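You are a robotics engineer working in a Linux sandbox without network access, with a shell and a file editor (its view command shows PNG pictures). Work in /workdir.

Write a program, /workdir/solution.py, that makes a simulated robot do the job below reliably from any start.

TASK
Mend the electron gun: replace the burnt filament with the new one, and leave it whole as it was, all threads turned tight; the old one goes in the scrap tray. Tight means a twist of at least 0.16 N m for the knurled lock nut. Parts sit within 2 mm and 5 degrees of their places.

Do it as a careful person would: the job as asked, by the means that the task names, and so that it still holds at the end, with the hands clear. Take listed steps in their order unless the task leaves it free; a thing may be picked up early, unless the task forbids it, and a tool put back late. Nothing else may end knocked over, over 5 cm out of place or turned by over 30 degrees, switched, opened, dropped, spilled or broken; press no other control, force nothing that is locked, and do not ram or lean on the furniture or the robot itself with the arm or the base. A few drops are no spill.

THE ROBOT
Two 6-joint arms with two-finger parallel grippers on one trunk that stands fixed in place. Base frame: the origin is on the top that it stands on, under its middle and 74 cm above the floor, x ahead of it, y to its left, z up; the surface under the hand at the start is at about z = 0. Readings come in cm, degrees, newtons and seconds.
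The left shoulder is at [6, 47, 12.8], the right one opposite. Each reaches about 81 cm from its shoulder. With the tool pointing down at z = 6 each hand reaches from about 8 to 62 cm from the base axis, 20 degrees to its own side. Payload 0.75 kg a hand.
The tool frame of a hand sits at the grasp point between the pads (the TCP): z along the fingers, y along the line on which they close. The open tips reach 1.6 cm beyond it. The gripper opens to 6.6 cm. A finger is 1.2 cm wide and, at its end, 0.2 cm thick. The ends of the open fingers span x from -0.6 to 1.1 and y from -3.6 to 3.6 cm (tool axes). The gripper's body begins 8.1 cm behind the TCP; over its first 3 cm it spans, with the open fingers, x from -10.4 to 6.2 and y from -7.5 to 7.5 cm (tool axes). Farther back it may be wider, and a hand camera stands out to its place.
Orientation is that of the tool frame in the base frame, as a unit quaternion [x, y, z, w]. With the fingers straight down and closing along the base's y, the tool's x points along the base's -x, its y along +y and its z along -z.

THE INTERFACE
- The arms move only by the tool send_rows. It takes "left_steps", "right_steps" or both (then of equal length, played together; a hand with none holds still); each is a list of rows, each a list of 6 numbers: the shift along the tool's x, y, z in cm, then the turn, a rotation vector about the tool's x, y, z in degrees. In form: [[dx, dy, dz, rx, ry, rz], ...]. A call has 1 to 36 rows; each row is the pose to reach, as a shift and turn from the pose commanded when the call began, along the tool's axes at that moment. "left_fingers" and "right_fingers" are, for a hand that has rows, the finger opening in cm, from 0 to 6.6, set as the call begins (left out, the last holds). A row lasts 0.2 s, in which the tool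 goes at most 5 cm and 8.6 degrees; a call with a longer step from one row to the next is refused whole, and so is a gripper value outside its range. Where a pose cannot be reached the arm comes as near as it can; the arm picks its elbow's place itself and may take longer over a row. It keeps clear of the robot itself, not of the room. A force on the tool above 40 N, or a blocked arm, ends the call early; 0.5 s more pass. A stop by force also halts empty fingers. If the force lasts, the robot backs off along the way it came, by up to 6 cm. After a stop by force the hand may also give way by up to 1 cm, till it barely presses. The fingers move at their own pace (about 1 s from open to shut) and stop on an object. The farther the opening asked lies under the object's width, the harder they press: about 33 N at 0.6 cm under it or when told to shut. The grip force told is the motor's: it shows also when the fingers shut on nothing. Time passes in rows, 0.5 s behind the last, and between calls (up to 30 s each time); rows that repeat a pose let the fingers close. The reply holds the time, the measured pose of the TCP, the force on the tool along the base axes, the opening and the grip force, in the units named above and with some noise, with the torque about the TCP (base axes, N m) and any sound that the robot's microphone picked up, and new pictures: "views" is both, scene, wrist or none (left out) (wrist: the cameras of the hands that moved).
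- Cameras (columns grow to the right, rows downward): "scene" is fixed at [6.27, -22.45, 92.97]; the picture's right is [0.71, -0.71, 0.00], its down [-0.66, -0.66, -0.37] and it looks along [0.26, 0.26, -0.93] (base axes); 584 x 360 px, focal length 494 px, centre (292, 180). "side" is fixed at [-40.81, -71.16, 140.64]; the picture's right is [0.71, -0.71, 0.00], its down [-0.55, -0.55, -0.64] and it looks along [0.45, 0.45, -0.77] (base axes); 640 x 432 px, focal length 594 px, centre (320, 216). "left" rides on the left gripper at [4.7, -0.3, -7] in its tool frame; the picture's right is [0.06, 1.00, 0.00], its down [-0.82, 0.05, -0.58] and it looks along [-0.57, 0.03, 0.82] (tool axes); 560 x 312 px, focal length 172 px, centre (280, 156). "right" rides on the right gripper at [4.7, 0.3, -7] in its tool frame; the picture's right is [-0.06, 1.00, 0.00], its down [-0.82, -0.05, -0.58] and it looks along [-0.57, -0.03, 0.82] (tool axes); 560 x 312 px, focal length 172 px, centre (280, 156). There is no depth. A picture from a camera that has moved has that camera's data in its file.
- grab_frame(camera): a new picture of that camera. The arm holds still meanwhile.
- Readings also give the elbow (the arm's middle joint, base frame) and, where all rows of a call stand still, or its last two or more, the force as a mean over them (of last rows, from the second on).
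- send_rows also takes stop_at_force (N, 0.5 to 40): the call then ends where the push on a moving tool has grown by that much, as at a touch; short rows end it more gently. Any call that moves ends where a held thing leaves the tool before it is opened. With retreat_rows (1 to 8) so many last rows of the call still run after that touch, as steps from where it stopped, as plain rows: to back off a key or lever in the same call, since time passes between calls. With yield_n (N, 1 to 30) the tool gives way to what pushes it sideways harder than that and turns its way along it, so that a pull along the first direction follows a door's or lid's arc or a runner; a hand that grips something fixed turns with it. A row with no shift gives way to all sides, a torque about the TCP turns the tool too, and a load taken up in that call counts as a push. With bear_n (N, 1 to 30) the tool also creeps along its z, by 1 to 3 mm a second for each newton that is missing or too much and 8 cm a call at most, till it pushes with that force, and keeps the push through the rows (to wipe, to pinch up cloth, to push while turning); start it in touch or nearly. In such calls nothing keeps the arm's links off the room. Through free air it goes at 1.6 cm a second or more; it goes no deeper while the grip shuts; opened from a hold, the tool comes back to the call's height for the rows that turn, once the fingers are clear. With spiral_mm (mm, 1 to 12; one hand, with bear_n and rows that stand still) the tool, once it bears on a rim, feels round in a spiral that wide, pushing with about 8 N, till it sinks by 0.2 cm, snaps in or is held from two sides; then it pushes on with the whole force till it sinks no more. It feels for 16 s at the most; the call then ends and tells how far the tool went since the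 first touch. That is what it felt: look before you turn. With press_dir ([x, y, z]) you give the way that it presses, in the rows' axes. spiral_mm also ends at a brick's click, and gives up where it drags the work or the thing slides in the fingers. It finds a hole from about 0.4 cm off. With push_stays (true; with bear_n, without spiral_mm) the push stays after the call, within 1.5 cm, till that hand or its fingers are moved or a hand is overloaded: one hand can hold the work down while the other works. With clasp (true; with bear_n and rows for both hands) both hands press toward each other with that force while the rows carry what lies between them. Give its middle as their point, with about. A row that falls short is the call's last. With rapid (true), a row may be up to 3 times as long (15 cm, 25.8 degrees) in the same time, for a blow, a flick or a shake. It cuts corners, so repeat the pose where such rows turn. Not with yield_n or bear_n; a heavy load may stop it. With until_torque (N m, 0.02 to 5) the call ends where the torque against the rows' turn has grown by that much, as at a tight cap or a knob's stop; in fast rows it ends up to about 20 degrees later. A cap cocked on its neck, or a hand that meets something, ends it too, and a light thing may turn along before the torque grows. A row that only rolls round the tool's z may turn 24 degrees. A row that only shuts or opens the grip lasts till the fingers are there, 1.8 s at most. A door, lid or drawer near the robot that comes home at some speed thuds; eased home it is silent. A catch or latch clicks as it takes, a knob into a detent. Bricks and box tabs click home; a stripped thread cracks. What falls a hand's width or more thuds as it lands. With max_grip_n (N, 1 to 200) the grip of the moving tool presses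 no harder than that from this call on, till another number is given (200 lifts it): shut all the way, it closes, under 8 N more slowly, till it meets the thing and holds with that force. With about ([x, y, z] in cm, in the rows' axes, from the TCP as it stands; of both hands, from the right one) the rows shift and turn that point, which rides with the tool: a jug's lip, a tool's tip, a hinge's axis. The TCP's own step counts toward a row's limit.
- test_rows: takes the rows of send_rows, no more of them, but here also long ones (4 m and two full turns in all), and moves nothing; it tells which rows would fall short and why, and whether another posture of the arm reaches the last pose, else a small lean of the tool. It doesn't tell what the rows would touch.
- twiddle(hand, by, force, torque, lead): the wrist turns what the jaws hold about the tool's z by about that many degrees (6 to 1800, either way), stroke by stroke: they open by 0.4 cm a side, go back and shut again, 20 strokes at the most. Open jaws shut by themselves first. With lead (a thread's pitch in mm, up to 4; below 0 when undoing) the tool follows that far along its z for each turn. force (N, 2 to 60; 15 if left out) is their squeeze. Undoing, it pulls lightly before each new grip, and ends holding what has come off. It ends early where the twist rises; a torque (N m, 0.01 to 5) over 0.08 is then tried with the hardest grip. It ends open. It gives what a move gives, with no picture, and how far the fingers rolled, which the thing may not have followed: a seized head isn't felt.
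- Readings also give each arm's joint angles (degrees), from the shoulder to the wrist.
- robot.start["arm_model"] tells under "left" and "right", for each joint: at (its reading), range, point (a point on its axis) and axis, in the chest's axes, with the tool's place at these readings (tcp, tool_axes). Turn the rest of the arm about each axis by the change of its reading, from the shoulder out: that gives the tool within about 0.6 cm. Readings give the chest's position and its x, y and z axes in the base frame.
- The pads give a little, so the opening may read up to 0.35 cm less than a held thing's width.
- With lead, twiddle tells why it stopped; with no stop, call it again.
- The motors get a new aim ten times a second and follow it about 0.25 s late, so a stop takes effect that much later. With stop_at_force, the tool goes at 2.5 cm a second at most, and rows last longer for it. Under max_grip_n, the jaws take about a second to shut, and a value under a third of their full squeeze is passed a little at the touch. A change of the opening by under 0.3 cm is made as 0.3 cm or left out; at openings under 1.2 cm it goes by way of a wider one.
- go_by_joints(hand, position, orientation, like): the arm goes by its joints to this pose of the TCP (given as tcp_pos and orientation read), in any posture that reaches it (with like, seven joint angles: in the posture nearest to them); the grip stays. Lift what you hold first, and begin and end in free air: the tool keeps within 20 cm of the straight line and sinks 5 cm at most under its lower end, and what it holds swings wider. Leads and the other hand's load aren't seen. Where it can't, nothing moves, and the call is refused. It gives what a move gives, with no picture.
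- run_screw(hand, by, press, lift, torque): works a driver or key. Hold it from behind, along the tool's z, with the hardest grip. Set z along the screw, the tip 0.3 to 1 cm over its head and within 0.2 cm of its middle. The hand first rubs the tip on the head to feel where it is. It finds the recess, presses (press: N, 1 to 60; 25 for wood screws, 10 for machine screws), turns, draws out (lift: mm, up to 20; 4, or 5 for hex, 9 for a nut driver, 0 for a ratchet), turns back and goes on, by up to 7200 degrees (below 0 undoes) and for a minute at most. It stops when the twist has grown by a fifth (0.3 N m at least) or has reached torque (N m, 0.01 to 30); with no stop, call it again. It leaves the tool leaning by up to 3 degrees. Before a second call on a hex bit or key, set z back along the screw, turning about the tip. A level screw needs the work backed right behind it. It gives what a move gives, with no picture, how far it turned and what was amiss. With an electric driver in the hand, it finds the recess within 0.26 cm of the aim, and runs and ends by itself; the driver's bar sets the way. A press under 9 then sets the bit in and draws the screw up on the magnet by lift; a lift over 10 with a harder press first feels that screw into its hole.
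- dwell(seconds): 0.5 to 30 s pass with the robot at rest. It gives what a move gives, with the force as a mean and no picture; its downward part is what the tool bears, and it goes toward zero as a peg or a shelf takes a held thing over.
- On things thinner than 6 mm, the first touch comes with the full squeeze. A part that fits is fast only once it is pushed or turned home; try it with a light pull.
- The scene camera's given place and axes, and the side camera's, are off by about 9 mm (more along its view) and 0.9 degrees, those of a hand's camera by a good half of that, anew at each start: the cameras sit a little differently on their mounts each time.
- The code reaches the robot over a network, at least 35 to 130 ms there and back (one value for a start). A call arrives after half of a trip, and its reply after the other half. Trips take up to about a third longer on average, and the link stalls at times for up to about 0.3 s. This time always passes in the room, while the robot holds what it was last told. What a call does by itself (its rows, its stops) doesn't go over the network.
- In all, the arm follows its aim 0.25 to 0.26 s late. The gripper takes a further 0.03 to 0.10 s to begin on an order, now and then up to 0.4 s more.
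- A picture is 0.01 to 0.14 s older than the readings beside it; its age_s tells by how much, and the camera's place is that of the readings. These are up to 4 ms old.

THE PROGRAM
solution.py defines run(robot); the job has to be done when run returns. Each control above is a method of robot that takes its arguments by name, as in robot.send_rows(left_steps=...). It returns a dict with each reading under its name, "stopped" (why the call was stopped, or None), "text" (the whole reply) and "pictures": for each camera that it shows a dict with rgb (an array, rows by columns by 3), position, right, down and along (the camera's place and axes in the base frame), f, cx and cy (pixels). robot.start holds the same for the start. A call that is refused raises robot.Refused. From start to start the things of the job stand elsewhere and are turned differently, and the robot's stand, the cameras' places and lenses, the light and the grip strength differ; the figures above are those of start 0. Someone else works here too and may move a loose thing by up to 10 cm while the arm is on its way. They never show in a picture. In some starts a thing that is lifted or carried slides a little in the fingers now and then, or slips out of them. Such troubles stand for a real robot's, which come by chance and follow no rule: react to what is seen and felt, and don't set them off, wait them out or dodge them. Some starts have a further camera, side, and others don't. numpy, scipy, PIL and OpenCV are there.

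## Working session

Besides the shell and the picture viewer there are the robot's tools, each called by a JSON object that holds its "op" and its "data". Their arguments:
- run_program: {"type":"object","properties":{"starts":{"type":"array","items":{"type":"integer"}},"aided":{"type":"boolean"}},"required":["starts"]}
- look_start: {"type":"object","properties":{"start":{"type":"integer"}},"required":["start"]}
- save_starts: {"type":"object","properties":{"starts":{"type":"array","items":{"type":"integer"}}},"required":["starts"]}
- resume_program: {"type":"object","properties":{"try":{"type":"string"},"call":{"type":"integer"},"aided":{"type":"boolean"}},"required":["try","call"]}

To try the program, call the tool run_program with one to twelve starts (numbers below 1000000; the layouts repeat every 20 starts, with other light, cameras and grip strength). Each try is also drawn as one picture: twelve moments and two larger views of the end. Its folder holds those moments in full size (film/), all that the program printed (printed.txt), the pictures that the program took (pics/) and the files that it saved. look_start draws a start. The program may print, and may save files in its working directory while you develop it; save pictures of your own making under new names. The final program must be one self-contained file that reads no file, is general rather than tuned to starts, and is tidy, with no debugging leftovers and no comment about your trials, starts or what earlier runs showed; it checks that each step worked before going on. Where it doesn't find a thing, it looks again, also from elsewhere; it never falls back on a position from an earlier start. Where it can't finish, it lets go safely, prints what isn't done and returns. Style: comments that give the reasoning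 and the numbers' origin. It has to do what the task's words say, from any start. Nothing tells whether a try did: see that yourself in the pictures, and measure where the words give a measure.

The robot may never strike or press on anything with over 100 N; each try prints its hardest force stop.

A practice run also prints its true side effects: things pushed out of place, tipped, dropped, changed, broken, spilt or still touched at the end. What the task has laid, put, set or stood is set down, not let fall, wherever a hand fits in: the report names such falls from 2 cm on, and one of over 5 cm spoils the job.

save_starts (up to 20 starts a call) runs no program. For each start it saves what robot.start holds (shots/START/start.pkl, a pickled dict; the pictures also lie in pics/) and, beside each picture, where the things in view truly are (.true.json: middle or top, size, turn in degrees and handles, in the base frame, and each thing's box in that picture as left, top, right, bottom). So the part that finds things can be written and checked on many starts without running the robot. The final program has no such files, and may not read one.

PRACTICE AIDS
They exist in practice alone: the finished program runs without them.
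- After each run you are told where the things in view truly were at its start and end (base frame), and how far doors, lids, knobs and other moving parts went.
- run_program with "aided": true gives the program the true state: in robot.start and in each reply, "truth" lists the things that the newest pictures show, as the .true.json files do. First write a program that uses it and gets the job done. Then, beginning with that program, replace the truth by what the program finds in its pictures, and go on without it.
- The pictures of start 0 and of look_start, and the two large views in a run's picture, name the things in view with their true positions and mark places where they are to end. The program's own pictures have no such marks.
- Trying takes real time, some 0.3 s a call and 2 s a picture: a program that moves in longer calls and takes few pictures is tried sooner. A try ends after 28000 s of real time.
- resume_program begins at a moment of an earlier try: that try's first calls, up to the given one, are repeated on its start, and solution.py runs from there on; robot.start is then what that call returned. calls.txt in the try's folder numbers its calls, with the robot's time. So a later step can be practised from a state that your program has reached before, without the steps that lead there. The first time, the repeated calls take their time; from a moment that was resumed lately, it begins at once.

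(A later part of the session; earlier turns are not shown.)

```bash
cd /workdir && cat dev/h_job.py dev/k_run.py
```

```text
# ------------------------------------------------------------------ the job

PITCH = 0.1             # of the nut's thread, in cm
THREAD = 0.45           # the nut's travel on the thread
STROKE = 210            # degrees of one turn of the wrist


class Job:
    def __init__(self, robot):
        self.robot = robot
        self.right, self.left = Arm(robot, "right"), Arm(robot, "left")
        self.room = self.survey = None
        self.places = {}        # where each loose part was last put or seen
        self.held = None        # (arm, part, its pose in the tool's frame)
        self.resting = set()
        self.mounted = [OLD, COLLAR, GRID_CAP, NUT, DUST_CAP]

    # -------------------------------------------------------------- getting about

    def scene(self):
        for arm in (self.right, self.left):
            self.rest(arm)
        return View(self.robot.grab_frame(camera="scene")["pictures"]["scene"])

    def rest(self, arm):
        """Send an arm to its own side, out of the other's way and out of the scene camera's."""
        if arm not in self.resting:
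            here = arm.pose[0]
            if here[2] < 16:
                arm.move(at(here, 17))
            arm.move([22, -38 * arm.sign, 25], upright(0))
            self.resting.add(arm)

    def travel(self, arm, p, R, fingers=None):
        """Go to a pose, over the gun and over the loose things (4 cm at most) if it is far."""
        self.rest(self.left if arm is self.right else self.right)
        self.resting.discard(arm)
        here = arm.pose[0]
        if np.linalg.norm((p - here)[:2]) > 9:
            hanging = 2.7 if self.held else TIP
            passes_gun = self.room.from_gun(np.linspace(here, p, 30)).min() < 10
            level = hanging + 1.5 + (self.room.top if passes_gun else 4)
            if here[2] < level - 0.3:
                arm.move(at(here, level))
            if p[2] < level - 0.3:
                arm.move(at(p, level), R, fingers=fingers)
        arm.move(p, R, fingers=fingers)

    def arm_for(self, xy, favour=0.0):
        """The arm whose shoulder is nearer, with `favour` cm in favour of the right one."""
        right, left = (np.linalg.norm(xy[:2] - arm.points[1, :2]) for arm in (self.right, self.left))
        return self.right if right < left or right < min(left + favour, 55) else self.left

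    def best_yaw(self, arm, p, opening, cost=lambda R: 0.0):
        """The turn of the upright hand at p that has most room and costs least."""
        options = []
        for yaw in np.arange(-180, 180, 10):
            R = upright(yaw)
            q = arm.solve(p, R, arm.zero)
            if q is not None and abs(q[5]) < 160:
                options.append((self.room.crowding(p, R, opening) + cost(R) + (yaw / 300) ** 2, yaw))
        if not options:
            raise Trouble(f"the {arm.side} arm cannot reach {np.round(p, 1)}")
        return min(options)[1]

    # -------------------------------------------------------------- calibration

    def calibrate(self):
        """Find the gun, and learn from it where the hands and their cameras truly are."""
        xy = find_dust_cap(self.scene())
        if xy is None and "side" in self.robot.start["pictures"]:
            xy = find_dust_cap(View(self.robot.grab_frame(camera="side")["pictures"]["side"]))
        for x, y in itertools.product((25, 15), (-8, 5)):
            if xy is None:
                self.resting.discard(self.right)
                self.right.move([x, y, 25], upright(0))
                xy = find_dust_cap(self.right.look())
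        if xy is None:
            raise Trouble("the gun was not found")
        self.survey = survey = Survey(xy)
        # Shifts from the gun's foot, and turns about z, y and x. The turns tell the camera's
        # mount from the joints; the first poses stay high, as the arm may still be 2 cm off.
        poses = [((-1, 0, 19), 0, 0, 0), ((-2, 0, 15), 0, 0, 0), ((0, 0, 13.5), 60, 0, 0),
                 ((0, 0, 13), 125, 0, 0), ((0, 0, 14), 30, 0, -15), ((0, 0, 13), -85, 0, 0),
                 ((-1, 0, 15), 0, 15, 0), ((-3, 0, 14), 0, -15, 0), ((-1, -9, 13), 0, 0, 0),
                 ((-3, -11, 8), 0, 0, 0), ((-3, -10, 15), 0, 0, 0), ((2, 0, 13), 0, 0, 0)]
        for arm in (self.left, self.right):
            self.rest(self.left if arm is self.right else self.right)
            self.resting.discard(arm)
            seen = 0
            for shift, yaw, pitch, roll in poses:
                R = turn(UP * yaw * arm.sign) @ turn([0, pitch, 0]) @ turn([roll * arm.sign, 0, 0]) @ DOWN
                arm.move(at(survey.xy, 0) + np.multiply(shift, [1, arm.sign, 1]), R, fingers=OPEN)
                view = arm.look()
                if survey.match(view, 0.7) if seen >= 3 else survey.recognise(view):
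                    seen += 1
                    if seen <= 4:
                        survey.fit()
            for view in [sight[0] for sight in survey.sights if sight[0].arm is arm]:
                survey.match_cap(view)
            misses = survey.fit()
            if seen < 6 or np.median(misses) > 0.6:
                raise Trouble(f"the {arm.side} hand's pictures do not fit the gun's plate")
        # A light touch on the dust cap tells the height of the fingertips. It may shift the cap,
        # so it comes after all the pictures.
        for arm in (self.right, self.left):
            self.rest(self.left if arm is self.right else self.right)
            self.resting.discard(arm)
            touch = at(survey.xy, CAP_TOP + TIP)
            arm.move(touch + UP * 3, upright(0), fingers=2.0)
            arm.approach(touch, upright(0), above=0.8, tries=1)
            if arm.lower(touch[2] - 0.8):
                note('touch', arm.pose[0] - touch, np.array(arm.log[-4:]))  #D
                survey.touches.append((arm, arm.q.copy()))
            arm.move(touch + UP * 3, fingers=OPEN)
        misses = survey.fit()
        for arm in (self.right, self.left):  #D
            note('calib', arm.side, len(survey.sights), len(survey.caps), np.median(misses), misses.max(), survey.xy, survey.cap, survey.yaw, arm.offset, arm.mount_error, arm.base)  #D
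        self.room = Room(self.scene(), survey.xy)

    # -------------------------------------------------------------- looking

    def look(self, arm):
        view, solids = arm.look(), [(GUN_RADIUS, PLATE_TOP, NUT.seat - 0.2)]
        if GRID_CAP in self.mounted:
            solids.append((GRID_CAP.radius - 0.15, GRID_CAP.seat, GRID_CAP.seat + GRID_CAP.face - 0.1))
        view.blocks.append((Fit(at(self.room.gun, 0)), solids))
        return view

    def look_at_gun(self, arm):
        """Two pictures of the gun's top: one aslant, one from straight above."""
        views, R = [], upright(0)
        for ahead in (-0.5, 4.0):
            self.travel(arm, at(self.room.gun + [ahead, 0], self.room.top + TIP + 1.0), R, OPEN)
            tag('gun')  #D
            views.append(self.look(arm))
        return views

    def on_gun(self, part, views):
        """The part's pose if it lies on top of the gun, straight or not."""
        fit = locate(part, views, self.room.gun, [part.seat, part.seat + 0.5], [0], 0.6)
        note('on gun?', part.name, fit.p - at(self.room.gun, part.seat), fit.tilt, fit.support, has_colour(part, views, fit))  #D
        return fit if fit.support > 0.45 and has_colour(part, views, fit) else None

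    def examine(self, arm, part, xy):
        """Look closely at a place; the part's pose and the pictures if it lies there."""
        R = upright(self.best_yaw(arm, at(xy, 6.5), OPEN))
        views = []
        for ahead, aside in ((3, -4), (3, 4), (-0.5, 0)):
            p = at(xy, 6.5) + R @ [-ahead, aside, 0]
            if self.room.from_gun(xy) < 15:
                p[2] = self.room.top + TIP + 1.0
            if arm.solve(p, R) is not None and (aside == 0 or self.room.crowding(p, R, OPEN) < 1):
                self.travel(arm, p, R, OPEN)
                tag('examine ' + part.name)  #D
                views.append(self.look(arm))
        if not views:
            return None
        # A filament stands on its two pins, or has fallen over by 33 degrees onto its rim.
        fit = locate(part, views, xy, [part.foot, part.foot + PLATE_TOP], [0, 33] if part.foot else [0], 1.5)
        note('examined', part.name, fit.p, fit.tilt, fit.support, has_colour(part, views, fit))  #D
        if fit.support < 0.45 or not has_colour(part, views, fit):
            return None
        if fit.tilt < 8:
            fit = part.plain.fit(views, Fit(fit.p), [0.5, 0.5, 0.5, 0, 0, 0, 0.3])
            note('upright', fit.p, fit.support, fit.swell)  #D
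        return fit, views

    def vantages(self):
        """Pictures of the whole bench: from the scene camera, then from both hands."""
        yield self.scene()
        for x, y, yaw in ((-6, -7, 0), (5, -14, 60), (-6, 8, 0), (5, 14, -60), (4, -2, 120), (-4, 3, -120)):
            p = at(self.room.gun + [x, y], 20)
            arm = self.arm_for(p)
            self.travel(arm, p, upright(yaw), OPEN)
            tag('vantage')  #D
            yield self.look(arm)

    def candidates(self, part):
        if part in self.places:
            yield self.places.pop(part)
        for view in self.vantages():
            yield from self.room.sightings(view, part)[:3]

    def find(self, part):
        """Search for a loose part; gives the arm that is to take it, its pose and its pictures."""
        tried = []
        for xy in self.candidates(part):
            arm = self.arm_for(xy, 0 if part.foot else 20)
            if any(np.linalg.norm(xy - other) < 1.2 for other in tried) or arm.solve(at(xy, 6.5), DOWN, arm.zero) is None:
                continue
            tried.append(xy)
            found = self.examine(arm, part, xy)
            if found:
                self.places[part] = found[0].p[:2]
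                return (arm, *found)
        raise Trouble(f"the {part.name} was not found")

    # -------------------------------------------------------------- taking and setting down

    def grasp(self, arm, part, fit, yaw):
        """Shut the fingers on a part, after a last look that it is still there."""
        R, opening = upright(yaw), part.width + 1.4
        bite = part.face + TIP - part.grip      # how far the fingertips pass the part's face

        def grip_point():
            return fit.place(UP * part.face / 2) + UP * (part.grip - part.face / 2)

        self.travel(arm, grip_point() + UP * (bite + part.height - part.face + 0.8), R, opening)
        tag('pre ' + part.name)  #D
        view = self.look(arm)
        before = fit.p  #D
        fit = part.plain.fit([view], fit, [0.5, 0.5, 0.02, 0.5, 0.5, 0, 0.3], guess=part.plain.slide(view, fit, 0.7))
        note('pre', part.name, fit.p - before, fit.support)  #D
        if fit.support < 0.4:
            raise Trouble(f"the {part.name} is no longer where it was")
        if part.foot:
            fit, clear = part.spin([view], fit)
            note('spin', fit.yaw, clear)  #D
        arm.approach(grip_point() + UP * bite, R, within=0.05, tries=3)
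        arm.shift(-UP * (arm.pose[0][2] - grip_point()[2] - 0.2))
        arm.lower(grip_point()[2] + 0.05)
        miss = arm.pose[0] - grip_point()  #D
        arm.fingers(0)
        # The pads give, so the opening reads up to 0.35 cm under the part's width.
        if not -0.4 < arm.width - part.width < 0.25:
            arm.fingers(opening)
            arm.move(arm.pose[0] + UP * (bite + 2), step=0.6)
            raise Trouble(f"the fingers missed the {part.name}")
        tag('shut ' + part.name)  #D
        view = self.look(arm)
        # The pads have centred the part between them; its height is still known.
        start = Fit(fit.p - view.tool[:, 1] * ((fit.place(UP * part.face / 2) - view.tcp) @ view.tool[:, 1]), fit.R, fit.swell)
        fit = part.fit([view], start, [0.2, 0.1, 0.02, 0.5, 1.0, 5 * part.foot, 0.3], view.tool)
        self.held = arm, part, fit.within(view.tcp, view.tool)
        note('gripped', part.name, 'miss', miss, 'w', arm.width, 'in hand', self.held[2].p, angles(self.held[2].R @ DOWN), fit.swell, fit.support)  #D

    def lift(self, arm, by):
        """Straight up, slowly enough not to drag along what the part sat on."""
        p, R = arm.pose
        arm.move(p + UP * by, R, step=0.5)
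        note('lifted', arm.pose[0] - p)  #D

    def release(self, by):
        arm, part, _ = self.held
        arm.relax()
        arm.fingers(arm.width + 1.1)
        self.held = None
        self.lift(arm, by)

    def check_hold(self, view):
        """Measure anew how the part lies in the fingers, as it may have slid."""
        arm, part, hold = self.held
        before = hold.carried(view.tcp, view.tool)
        fit = part.fit([view], before, [0.2, 0.1, 0.02, 0.3, 0.7, 5 * part.foot, 0.3], view.tool)
        if fit.support < 0.75 * hold.support or np.linalg.norm(fit.p - before.p) > 0.06:
            note('SLID?', (fit.p - before.p) @ view.tool, fit.support, hold.support)  #D
            guesses = [part.slide(view, before.moved(np.r_[0, 0, z, 0, tilt, 0, 0], view.tool), 0.6)
                       for z in (0, 0.4) for tilt in (0, -10, 10)]
            fit = max((part.fit([view], before, [0.4, 0.1, 0.4, 1, 8, 8 * part.foot, 0.12], view.tool, guess)
                       for guess in guesses), key=lambda fit: fit.support)
        view.blocks.append((fit, [(part.radius + 0.35, -0.1, part.height)]))
        hold = fit.within(view.tcp, view.tool)
        note('hold', hold.p, angles(hold.R @ DOWN), hold.swell, hold.support)  #D
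        self.held = arm, part, hold
        return hold

    def fetch(self, part):
        """Find a loose part and lift it."""
        arm, fit, views = self.find(part)
        middle, opening = fit.place(UP * part.face / 2), part.width + 1.4
        prints = np.array([(x, side * (opening / 2 + y), 0) for x in (-0.7, 0, 0.7) for y in (0, 0.6) for side in (-1, 1)])

        def cost(R):
            # A fallen filament is taken along the line that it fell about, leaning to the camera.
            lean = fit.R[:, 2] @ R
            return 6 * clutter(views, middle + prints @ R.T) + 40 * lean[1] ** 2 - lean[0]

        self.grasp(arm, part, fit, self.best_yaw(arm, middle + UP * (part.grip - part.face / 2), opening, cost))
        del self.places[part]
        self.lift(arm, 3.5)

    def set_down(self, xy, floor, R):
        arm, part, hold = self.held
        p = at(xy, floor + part.foot) - R @ hold.p
        self.travel(arm, p + UP * 3, R)
        arm.approach(p, R, above=0.7, tries=1)
        borne = arm.lower(p[2] - 0.6)
        note('set', part.name, borne, arm.pose[0] - p, arm.force)  #D
        self.places[part] = (arm.pose[0] + R @ hold.p)[:2]
        self.release(4)

    def park(self):
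        """Stand the held part on free mat beside the gun."""
        arm, part, _ = self.held
        gun, R = self.room.gun, upright(0)
        spots = [gun + [x, -y * arm.sign] for x in np.arange(-12, 9, 1.5) for y in np.arange(13, 32, 1.5)]
        spots = [xy for xy in spots if self.room.crowding(at(xy, part.grip), R, OPEN) == 0
                 and all(np.linalg.norm(xy - other) > 7.4 for other in self.places.values())]
        spots.sort(key=lambda xy: np.linalg.norm(xy - gun - [-1, -10 * arm.sign]))
        around = np.vstack([circle(int(6 * r)) * r * [0.8, 1, 1] for r in np.arange(0.5, 5, 0.6)]) + UP
        while spots:
            xy = spots[0]
            self.travel(arm, at(xy + [3, 7 * arm.sign], 14), R)
            tag('park ' + part.name)  #D
            view = self.look(arm)
            self.check_hold(view)
            points = at(xy - [0.5, 0], 0) + around
            note('park', xy, view.shows(points).mean(), clutter([view], points))  #D
            if clutter([view], points) < 0.015:
                return self.set_down(xy, 0, R)
            note('spot taken', xy)  #D
            spots = [other for other in spots if np.linalg.norm(other - xy) > 4]
        raise Trouble(f"there is no free place for the {part.name}")

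    def scrap(self, xy):
        """Set the burnt filament down in the tray, which was last seen at xy."""
        arm = self.held[0]
        for _ in range(4):
            R = upright(self.best_yaw(arm, at(xy, TRAY_FLOOR + PIN + OLD.grip), 4))
            self.travel(arm, at(xy, 15) - R[:, 0] * 1.5, R)
            tag('tray')  #D
            view = self.look(arm)
            seen = find_tray(view)
            note('tray', xy, seen)  #D
            if seen is None:
                break
            xy, near = seen, np.linalg.norm(seen - xy) < 2
            if near:
                self.check_hold(view)
                return self.set_down(xy, TRAY_FLOOR, R)
        raise Trouble("the scrap tray was not found")

    # -------------------------------------------------------------- the nut

    def unscrew(self):
        """Turn the held nut till a light pull lifts it."""
        arm = self.held[0]
        centre = arm.pose[0]
        for stroke in range(16):
            rise = PITCH * STROKE / 360
            arm.relax()
            arm.roll(STROKE, rise=rise, step=7 if stroke == 0 else 12)
            p = arm.pose[0]  #D
            free = arm.tug()
            note('unscrew', stroke, p - at(self.room.gun, 0), arm.pose[0][2] - p[2], arm.force, arm.torque[2])  #D
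            if free:
                return
            arm.relax()
            arm.fingers(OPEN)
            arm.roll(-STROKE, step=20)
            arm.approach(centre + UP * rise * (stroke + 1), upright(heading(arm.pose[1])), within=0.1, tries=2)
            arm.fingers(0)
        raise Trouble("the lock nut does not come off")

    def tighten(self):
        arm = self.held[0]
        for stroke in range(16):
            if stroke < 7:
                arm.roll(-STROKE if stroke else -90, rise=-PITCH * STROKE / 360)
            else:
                out = []  #D
                for k in range(STROKE // 10):  #D
                    done = not arm.roll(-10, rise=-PITCH * 10 / 360, step=1, until_torque=0.25)  #D
                    out.append(arm.torque[2])  #D
                    if done:  #D
                        note('tight', stroke, k, np.array(out), arm.reply['stopped']); return  #D
            note('tighten', stroke, arm.pose[0] - at(self.room.gun, 0), arm.force, arm.torque[2])  #D
            arm.relax()
            arm.fingers(OPEN)
            arm.roll(STROKE, step=20)
            arm.fingers(0)
        raise Trouble("the lock nut does not get tight")

    # -------------------------------------------------------------- on and off the gun

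    def take_off(self, part, arm, views):
        fit = self.on_gun(part, views)
        if fit is None:
            raise Trouble(f"the {part.name} is not on the gun")
        if fit.tilt < 5 and abs(fit.p[2] - part.seat) < 0.3:
            fit = Fit(at(fit.p, part.seat))
        self.grasp(arm, part, fit, 15 * arm.sign - STROKE / 2 if part is NUT else 0)
        if part is NUT:
            self.unscrew()
        self.lift(arm, self.room.top + 0.8 - part.seat + part.foot)

    def put_on(self, under):
        """Lower the held part into its place; `under` is what it goes onto."""
        arm, part, hold = self.held
        gun, yaw = self.room.gun, 0
        seat = part.seat + (THREAD if part is NUT else 0)
        target = Fit(at(gun, POST_TOP if under is POST else under.seat), turn(UP * (self.survey.yaw + 90)))

        def axes():
            # The tool's axes that bring the part upright; a filament's pins fit either way round.
            R = turn(UP * target.yaw) @ hold.R.T
            spin = yaw - heading(R)
            return turn(UP * (180 * round(spin / 180) if part.foot else spin)) @ R

        if part.foot:
            yaw = 25 * arm.sign
        offsets = [(0, 0), (0, 0)] + [0.13 * way[:2] for way in circle(4)] + [0.25 * way[:2] for way in circle(6)]
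        for offset in offsets:
            R = axes()
            self.travel(arm, at(gun, self.room.top + part.foot + 1.2) - R @ hold.p - 4 * unit(R[:, 0] * [1, 1, 0]), R)
            tag('sight ' + part.name)  #D
            view = self.look(arm)
            hold = self.check_hold(view)
            seen = getattr(under, 'plain', under).fit([view], target, [0.15, 0.15, 0.02, 0, 0, 5, 0.3])
            note('target', seen.p - at(gun, target.p[2]), seen.yaw, seen.support)  #D
            xy = seen.p[:2] if seen.support > 0.45 else gun
            if under is POST and seen.support > 0.45:
                target = Fit(target.p, seen.R)
            R = axes()
            p = at(xy + offset, seat) - R @ hold.p
            self.travel(arm, p + UP * (self.room.top + part.foot + 1.2 - seat), R)
            miss = arm.approach(p + UP * (part.mouth - seat), R, above=max(0, self.room.top - 0.4 - part.mouth) + 0.4)
            borne = arm.lower(p[2] - 0.25)
            note('lowered', part.name, miss, arm.tries, borne, arm.pose[0] - p, arm.force)  #D
            note('      ', *('%.2f/%.2f/%.1f' % (a - p[2], b, c) for a, b, c in arm.log))  #D
            if arm.pose[0][2] - p[2] < 0.2:
                return
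            self.lift(arm, self.room.top + part.foot + 1.2 - seat - (arm.pose[0][2] - p[2]))
        raise Trouble(f"the {part.name} does not go into its place")

    def mend(self):
        self.calibrate()
        for part, top in ((DUST_CAP, 9.7), (NUT, 9.7), (GRID_CAP, 9.4), (COLLAR, 9.4)):
            self.take_off(part, self.right, self.look_at_gun(self.right))
            self.room.top = top
            self.mounted.remove(part)
            self.park()
            T(self, part)  #D
        tray = next((xy for xy in map(find_tray, self.vantages()) if xy is not None), None)
        if tray is None:
            raise Trouble("the scrap tray was not found")
        arm = self.arm_for(tray)
        self.take_off(OLD, arm, self.look_at_gun(arm))
        self.room.top = POST_TOP
        self.mounted.remove(OLD)
        self.scrap(tray)
        for part, under, top in ((NEW, POST, 9.4), (COLLAR, NEW, 9.4), (GRID_CAP, COLLAR, 9.7), (NUT, GRID_CAP, 9.7), (DUST_CAP, GRID_CAP, CAP_TOP)):
            self.fetch(part)
            arm = self.held[0]
            self.put_on(under)
            if part is NUT:
                self.tighten()
            self.room.top = top
            self.mounted.append(part)
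            self.release(top + TIP + 1 - arm.pose[0][2])
            self.on_gun(part, self.look_at_gun(arm))
            T(self, part)  #D
        self.scene()


def run(robot):
    robot = Logged(robot)  #D
    Job(robot).mend()
```

```bash
cd /workdir && cat dev/c_view.py dev/d_shape.py dev/e_parts.py
```

```text
# ------------------------------------------------------------------ pictures

def camera_axes(picture):
    return Rotation.from_matrix(np.array([picture[k] for k in ("right", "down", "along")]).T).as_matrix()


def behind(solids, points, eye):
    """Which points the cylinders (radius, from, to) about the z axis hide from the eye."""
    way, hidden = eye - points, np.zeros(len(points), bool)
    nearest = -(points[:, :2] * way[:, :2]).sum(1) / np.maximum((way[:, :2] ** 2).sum(1), 1e-9)
    for radius, low, high in solids:
        ends = np.sort((np.array([low, high]) - points[:, 2:]) / way[:, 2:], axis=1)
        start = np.maximum(ends[:, 0], 0.01)
        passing = points + np.clip(nearest, start, ends[:, 1])[:, None] * way
        hidden |= (ends[:, 1] > start) & (np.linalg.norm(passing[:, :2], axis=1) < radius + 0.01)
    return hidden


class View:
    """A picture with the place and axes of its camera."""

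    def __init__(self, picture):
        rgb = np.asarray(picture["rgb"], np.float32)[..., :3]
        # Most of the middle tones are the grey mat, so their median tells the colour cast.
        middle = rgb[np.abs(rgb.mean(2) - 90) < 58][::7]
        self.rgb = rgb / np.median(middle / middle.mean(1, keepdims=True), axis=0)
        self.smooth = cv2.GaussianBlur(self.rgb, (0, 0), 0.5)
        self.f = picture["f"]
        self.centre = np.array([picture["cx"], picture["cy"]]) - 0.5    # pixels count from their middles
        self.place, self.axes = np.array(picture["position"], float), camera_axes(picture)
        self.blocks = []        # (pose, solids) of what is known to stand in the way

    def project(self, points):
        local = (np.asarray(points) - self.place) @ self.axes
        return local[..., :2] / np.maximum(local[..., 2:], 1e-3) * self.f + self.centre

    def ray(self, pixels):
        flat = (np.asarray(pixels, float) - self.centre) / self.f
        return unit(np.concatenate([flat, np.ones(flat.shape[:-1] + (1,))], -1) @ self.axes.T)

    def on_level(self, pixels, z):
        """Where the pixels' rays meet the height z."""
        rays = self.ray(pixels)
        return self.place + rays * (z - self.place[2]) / np.minimum(rays[..., 2:], -1e-3)

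    def scale(self, point):
        """Pixels to the centimetre at a point."""
        return self.f / ((np.asarray(point) - self.place) @ self.axes[:, 2])

    def inside(self, pixels, margin=0):
        height, width = self.rgb.shape[:2]
        return ((pixels >= margin) & (pixels <= np.array([width, height]) - 1 - margin)).all(-1)

    def sample(self, pixels, image=None):
        """The picture's values between its pixels; `pixels` is a table of (column, row)."""
        return cv2.remap(self.smooth if image is None else image, np.asarray(pixels, np.float32), None,
                         cv2.INTER_LINEAR, borderMode=cv2.BORDER_REPLICATE)

    def shows(self, points):
        shows = self.inside(self.project(points), 3) & ((points - self.place) @ self.axes[:, 2] > 1)
        for pose, solids in self.blocks:
            shows &= ~behind(solids, (points - pose.p) @ pose.R, (self.place - pose.p) @ pose.R)
        return shows


class HandView(View):
    """A hand camera's picture; its place follows the arm's calibration."""

    def __init__(self, picture, arm):
        super().__init__(picture)
        self.arm = arm
        R = self.axes @ arm.mount[1].T
        self.q = arm.ik(self.place + arm.base - R @ arm.mount[0], R, arm.q)
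        self.width = arm.width
        self.update()

    def update(self):
        arm = self.arm
        self.tcp, self.tool = arm.fk(self.q + arm.offset)
        self.place = self.tcp + self.tool @ (arm.mount[0] + arm.mount_error[:3])
        self.axes = self.tool @ turn(arm.mount_error[3:]) @ arm.mount[1]

    def shows(self, points):
        """Also leaves out what lies behind the fingers, judged where a ray passes their tips."""
        eye, local = (self.place - self.tcp) @ self.tool, (points - self.tcp) @ self.tool
        share = np.minimum(1, (TIP + 0.2 - eye[2]) / np.maximum(local[..., 2:] - eye[2], 1e-3))
        x, y, _ = np.moveaxis(eye + share * (local - eye), -1, 0)
        y = np.abs(y) - self.width / 2
        return super().shows(points) & ((y < -0.08) | (x > 0.9 + 0.15 * y))


def patches(mask, least=4):
    """The pixels (column, row) of each connected patch of a mask."""
    labels, _ = ndimage.label(mask)
    for k, box in enumerate(ndimage.find_objects(labels)):
        rows, columns = np.nonzero(labels[box] == k + 1)
        if len(rows) >= least:
            yield np.c_[columns + box[1].start, rows + box[0].start]


def colour_mask(view, name):
    """The pixels of a colour. The ratios leave room for the cameras' casts."""
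    r, g, b = view.smooth.transpose(2, 0, 1)
    mat = np.percentile(view.smooth.mean(2), 45)
    return {"red": (r > 60) & (r > 1.55 * g) & (r > 1.5 * b) & (g < 1.35 * b + 10),
            "copper": (r > 90) & (r > 1.15 * g) & (g > 1.12 * b) & (r > 1.45 * b),
            "brass": (r > 70) & (g > 0.6 * r) & (g < 1.15 * r) & (b < 0.68 * g),
            "brown": (r > 1.1 * mat) & (r > 1.1 * b) & (r < 1.5 * b) & (r > g) & (g > b),
            "blue": (b > 70) & (b > 1.45 * r) & (b > 1.15 * g),
            "bright": (np.minimum(r, b) > min(1.45 * mat + 25, 190))}[name]


def bright_spots(view):
    """Middles and areas of the small bright patches that have an even, dark ground all round."""
    grey = view.rgb.min(2).astype(np.float32)
    ground = cv2.morphologyEx(cv2.GaussianBlur(grey, (0, 0), 1), cv2.MORPH_OPEN, np.ones((27, 27)))
    found = []
    for pixels in patches(grey > 1.35 * ground + 30, 10):
        low, high = pixels.min(0) - 4, pixels.max(0) + 5
        if len(pixels) > 600 or not view.inside(np.array([low, high])).all():
            continue
        window = grey[low[1]:high[1], low[0]:high[0]]
        core = np.zeros(window.shape, bool)
        core[tuple((pixels - low).T[::-1])] = True
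        near = ndimage.binary_dilation(core, iterations=2)
        ring = window[ndimage.binary_dilation(near) & ~near]
        dark, bright = np.median(ring), np.median(window[core])
        if np.abs(np.percentile(ring, [4, 96]) - dark).max() > 0.3 * (bright - dark):
            continue
        share = np.clip((window - dark) / (bright - dark) / 0.6 - 0.2, 0, 1) * near
        found.append([*(low + ndimage.center_of_mass(share)[::-1]), share.sum()])
    return np.array(found).reshape(-1, 3)



# ------------------------------------------------------------------ fitting turned parts to pictures

def circle(count):
    angle = (np.arange(count) + 0.5) * 2 * np.pi / count
    return np.c_[np.cos(angle), np.sin(angle), np.zeros(count)]


class Fit:
    """A part's pose: the middle of its underside and its axes, and how well the pictures agree.

    The swell is the number of pixels by which glare makes the part seem larger.
    """

    def __init__(self, p, R=np.eye(3), swell=0.0, support=0.0):
        self.p, self.R, self.swell, self.support = np.array(p, float), R, swell, support

    @property
    def tilt(self):
        return np.degrees(np.arccos(np.clip(self.R[2, 2], -1, 1)))

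    @property
    def yaw(self):
        return np.degrees(np.arctan2(self.R[1, 0], self.R[0, 0]))

    def place(self, points):
        return self.p + np.asarray(points) @ self.R.T

    def moved(self, change, frame=np.eye(3)):
        return Fit(self.p + frame @ change[:3], turn(frame @ change[3:6]) @ self.R, self.swell + change[6])

    def within(self, p, R):
        """This pose as seen from the frame (p, R)."""
        return Fit((self.p - p) @ R, R.T @ self.R, self.swell, self.support)

    def carried(self, p, R):
        """This pose, given in the frame (p, R), as seen from the base."""
        return Fit(p + R @ self.p, R @ self.R, self.swell, self.support)


class Shape:
    """What shows of a turned part.

    solids: the cylinders (radius, from, to) that hide things.
    rims: its edges (radius, height) or (radius, height, x); a hole has a radius below zero.
    wires: dark strokes (from, to) that stand out against the first solid's top.
    """

    def __init__(self, solids, rims, wires=()):
        self.solids = solids
        points, along = [], []
        for radius, height, *x in rims:
            ring = circle(int(26 * abs(radius)) + 10)
            points.append(abs(radius) * ring + [sum(x), 0, height])
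            along.append(np.sign(radius) * np.cross(UP, ring))
        count = sum(map(len, points))
        for start, end in np.array(wires, float):
            points.append(np.linspace(start, end, 11)[1:-1])
            along.append(np.tile(unit(end - start), (9, 1)))
        self.points, self.along = np.vstack(points), np.vstack(along)
        self.wire = np.arange(len(self.points)) >= count

    def hidden(self, eye):
        points, way = self.points, eye - self.points
        radius, _, top = self.solids[0]
        ground = points + (top - points[:, 2:]) / way[:, 2:] * way
        faint = (np.linalg.norm(ground[:, :2], axis=1) > radius - 0.15) | (eye[2] < top)
        return behind(self.solids, points, eye) | self.wire & faint

    def outline(self, view, fit):
        """Which points show, their pixels and the outward normals of their edges."""
        points = fit.place(self.points)
        which = np.flatnonzero(view.shows(points) & ~self.hidden((view.place - fit.p) @ fit.R))
        pixels = view.project(points[which])
        along = view.project(points[which] + 0.01 * self.along[which] @ fit.R.T) - pixels
        return which, pixels, unit(along[:, ::-1] * [-1, 1] + 1e-9)

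    def fit(self, views, start, spread, frame=np.eye(3), guess=None, reaches=(4, 3, 2, 1.5, 1.5)):
        """Draw the outline onto the nearest edges in the pictures, beginning at `guess`.

        `spread` tells how far the pose may be from `start` along and about the axes of `frame`,
        and how much it may swell.
        """
        spread, change, support = np.maximum(spread, 1e-3), np.zeros(7), 0.0
        if guess is not None:
            change[:6] = np.r_[(guess.p - start.p) @ frame, angles(guess.R @ start.R.T) @ frame]
        for reach in reaches:
            fit, found = start.moved(change, frame), []
            nudged = [start.moved(change + 0.01 * step, frame) for step in np.eye(7)[:6]]
            for view in views:
                which, pixels, normals = self.outline(view, fit)
                if len(which) < 8:
                    continue
                rim = ~self.wire[which]
                slopes = [((view.project(n.place(self.points[which])) - pixels) * normals).sum(1) / 0.01
                          for n in nudged]
                miss, sure = find_edges(view, pixels + fit.swell * normals * rim[:, None], normals, reach, rim)
                found.append(np.c_[np.array(slopes).T, rim, miss, sure])
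            if not found:
                break
            found = np.vstack(found)
            rows, miss, sure, step = found[:, :7], found[:, 7], found[:, 8], np.zeros(7)
            for _ in range(4):
                # Neighbouring points err alike, so each counts as if it were off by 0.6 pixels.
                weighted = rows.T * sure / (1 + ((miss - rows @ step) / (0.3 * reach)) ** 2) ** 2 / 0.6 ** 2
                step = np.linalg.solve(weighted @ rows + np.diag(spread ** -2.0),
                                       weighted @ miss - change / spread ** 2)
            change += step
            support = np.mean((np.abs(miss - rows @ step) < 0.6) * sure)
        fit = start.moved(change, frame)
        fit.support = support
        return fit

    def slide(self, view, start, reach):
        """The pose within `reach` cm, at the same height, whose rims lie best on edges."""
        which, pixels, normals = self.outline(view, start)
        rim = ~self.wire[which]
        if rim.sum() < 8:
            return start
        middle = start.place(self.points[which]).mean(0)
        count = int(reach * view.scale(middle) / 1.2) + 1
        shifts = 1.2 * (np.indices((2 * count + 1,) * 2).reshape(2, -1).T[:, None] - count)
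        outer, inner = (view.sample(shifts + pixels[rim] + side * normals[rim]) for side in (1, -1))
        slope = np.linalg.norm(outer - inner, axis=2)
        best = shifts[np.argmax((slope / (slope + 40)).mean(1)), 0]
        return Fit(start.p + view.on_level(view.project(middle) + best, middle[2]) - middle, start.R, start.swell)

    def spin(self, views, start):
        """Turn the pose about its axis till the wires lie on the darkest strokes; also how clear that is."""
        spins = np.arange(-90, 90, 3)
        shifts = 0.7 * (np.indices((5, 5)).reshape(2, -1).T[:, None] - 2)
        score = np.zeros(len(spins))
        for view in views:
            dark = cv2.morphologyEx(view.smooth.mean(2), cv2.MORPH_BLACKHAT, np.ones((5, 5)))
            for k, spin in enumerate(spins):
                which, pixels, _ = self.outline(view, Fit(start.p, start.R @ turn(UP * spin)))
                if self.wire[which].any():
                    score[k] += np.sqrt(view.sample(shifts + pixels[self.wire[which]], dark)).sum(1).max()
        best = spins[np.argmax(score)]
        rival = score[np.abs(wrap(spins - best, 180)) > 35].max()
        return Fit(start.p, start.R @ turn(UP * best), start.swell), score.max() / (rival + 1e-6)


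def find_edges(view, pixels, normals, reach, rim):
    """How far along each normal the nearest edge (or dark stroke, if not `rim`) lies, and how sure it is."""
    steps = np.arange(-np.ceil(reach * 4) - 8, np.ceil(reach * 4) + 9) / 4
    profile = view.sample(pixels[:, None] + steps[:, None] * normals[:, None])
    grey = profile.mean(2)
    response = np.where(rim[:, None], np.linalg.norm(profile[:, 9:-5] - profile[:, 5:-9], axis=2),
                        2 * (np.minimum(grey[:, :-14], grey[:, 14:]) - grey[:, 7:-7]))
    steps, inner = steps[8:-8], response[:, 1:-1]
    peaks = inner * ((inner >= response[:, :-2]) & (inner >= response[:, 2:]))
    best = np.argmax(peaks / (1 + (steps / reach) ** 2), axis=1)
    height = peaks[np.arange(len(best)), best]
    # The middle of a peak's upper part is steadier than its very top.
    share = (np.maximum(inner - 0.6 * height[:, None], 0) + 1e-9) * (np.abs(steps - steps[best, None]) < 1.1)
    return (share * steps).sum(1) / share.sum(1), np.clip((height - 4) / 10, 0, 1)


# ------------------------------------------------------------------ the parts of the gun

class Part(Shape):
    """A loose part. Heights are those of its underside, in cm.

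    width: across the wall that the fingers take; grip: the TCP's height over the underside;
    seat: where it sits on the gun; mouth: where it first meets what guides it there;
    foot: how far its pins reach below it.
    """

    def __init__(self, name, colour, width, grip, seat, mouth, solids, rims, wires=(), foot=0.0):
        super().__init__(solids, rims, wires)
        self.plain = Shape(solids, rims)
        self.name, self.colour, self.width, self.grip = name, colour, width, grip
        self.seat, self.mouth, self.foot = seat, mouth, foot
        self.radius, _, self.face = solids[0]
        self.height = self.points[:, 2].max()


POST_TOP = 7.22
PIN, PIN_X = 0.8, 0.5       # the filament's pins: their length and their distance from its axis
WIRES = [((x, 0, 0.8), (x, 0, 1.4)) for x in (PIN_X, -PIN_X)] + [((x, 0, 1.4), (0, 0, 2.17)) for x in (PIN_X, -PIN_X)]
DISC = dict(width=2.6, grip=1.75, seat=POST_TOP, mouth=POST_TOP + PIN, solids=[(1.29, 0, 0.8)],
            rims=[(1.29, 0.8), (1.29, 0)], wires=WIRES, foot=PIN)

DUST_CAP = Part("dust cap", "red", 4.7, 1.9, 8.22, 9.4, [(2.36, 0, 1.97)], [(2.36, 1.97), (2.36, 0.03)])
NUT = Part("lock nut", "brass", 5.4, 1.9, 6.42, 8.0, [(2.7, 0, 1.77)], [(2.7, 1.77), (-2.03, 1.77), (2.7, 0.05)])
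GRID_CAP = Part("grid cap", "bright", 4.0, 2.4, POST_TOP, 8.95, [(2.0, 0, 2.03), (2.22, 0, 0.42)],
                [(2.0, 2.03), (2.22, 0.42), (-0.08, 2.43)])
# The copper spacer rides on the collar and is as wide, so the fingers take both at once.
COLLAR = Part("centring collar", "copper", 3.4, 1.9, POST_TOP, 8.05, [(1.68, 0, 1.68)],
              [(1.68, 1.68), (-1.22, 1.68), (1.68, 0)])
OLD = Part("burnt filament", "brown", **DISC)
NEW = Part("new filament", "bright", **DISC)
POST = Shape([(2.17, -2, 0)], [(2.17, 0), (-0.235, 0, PIN_X), (-0.235, 0, -PIN_X)])
```

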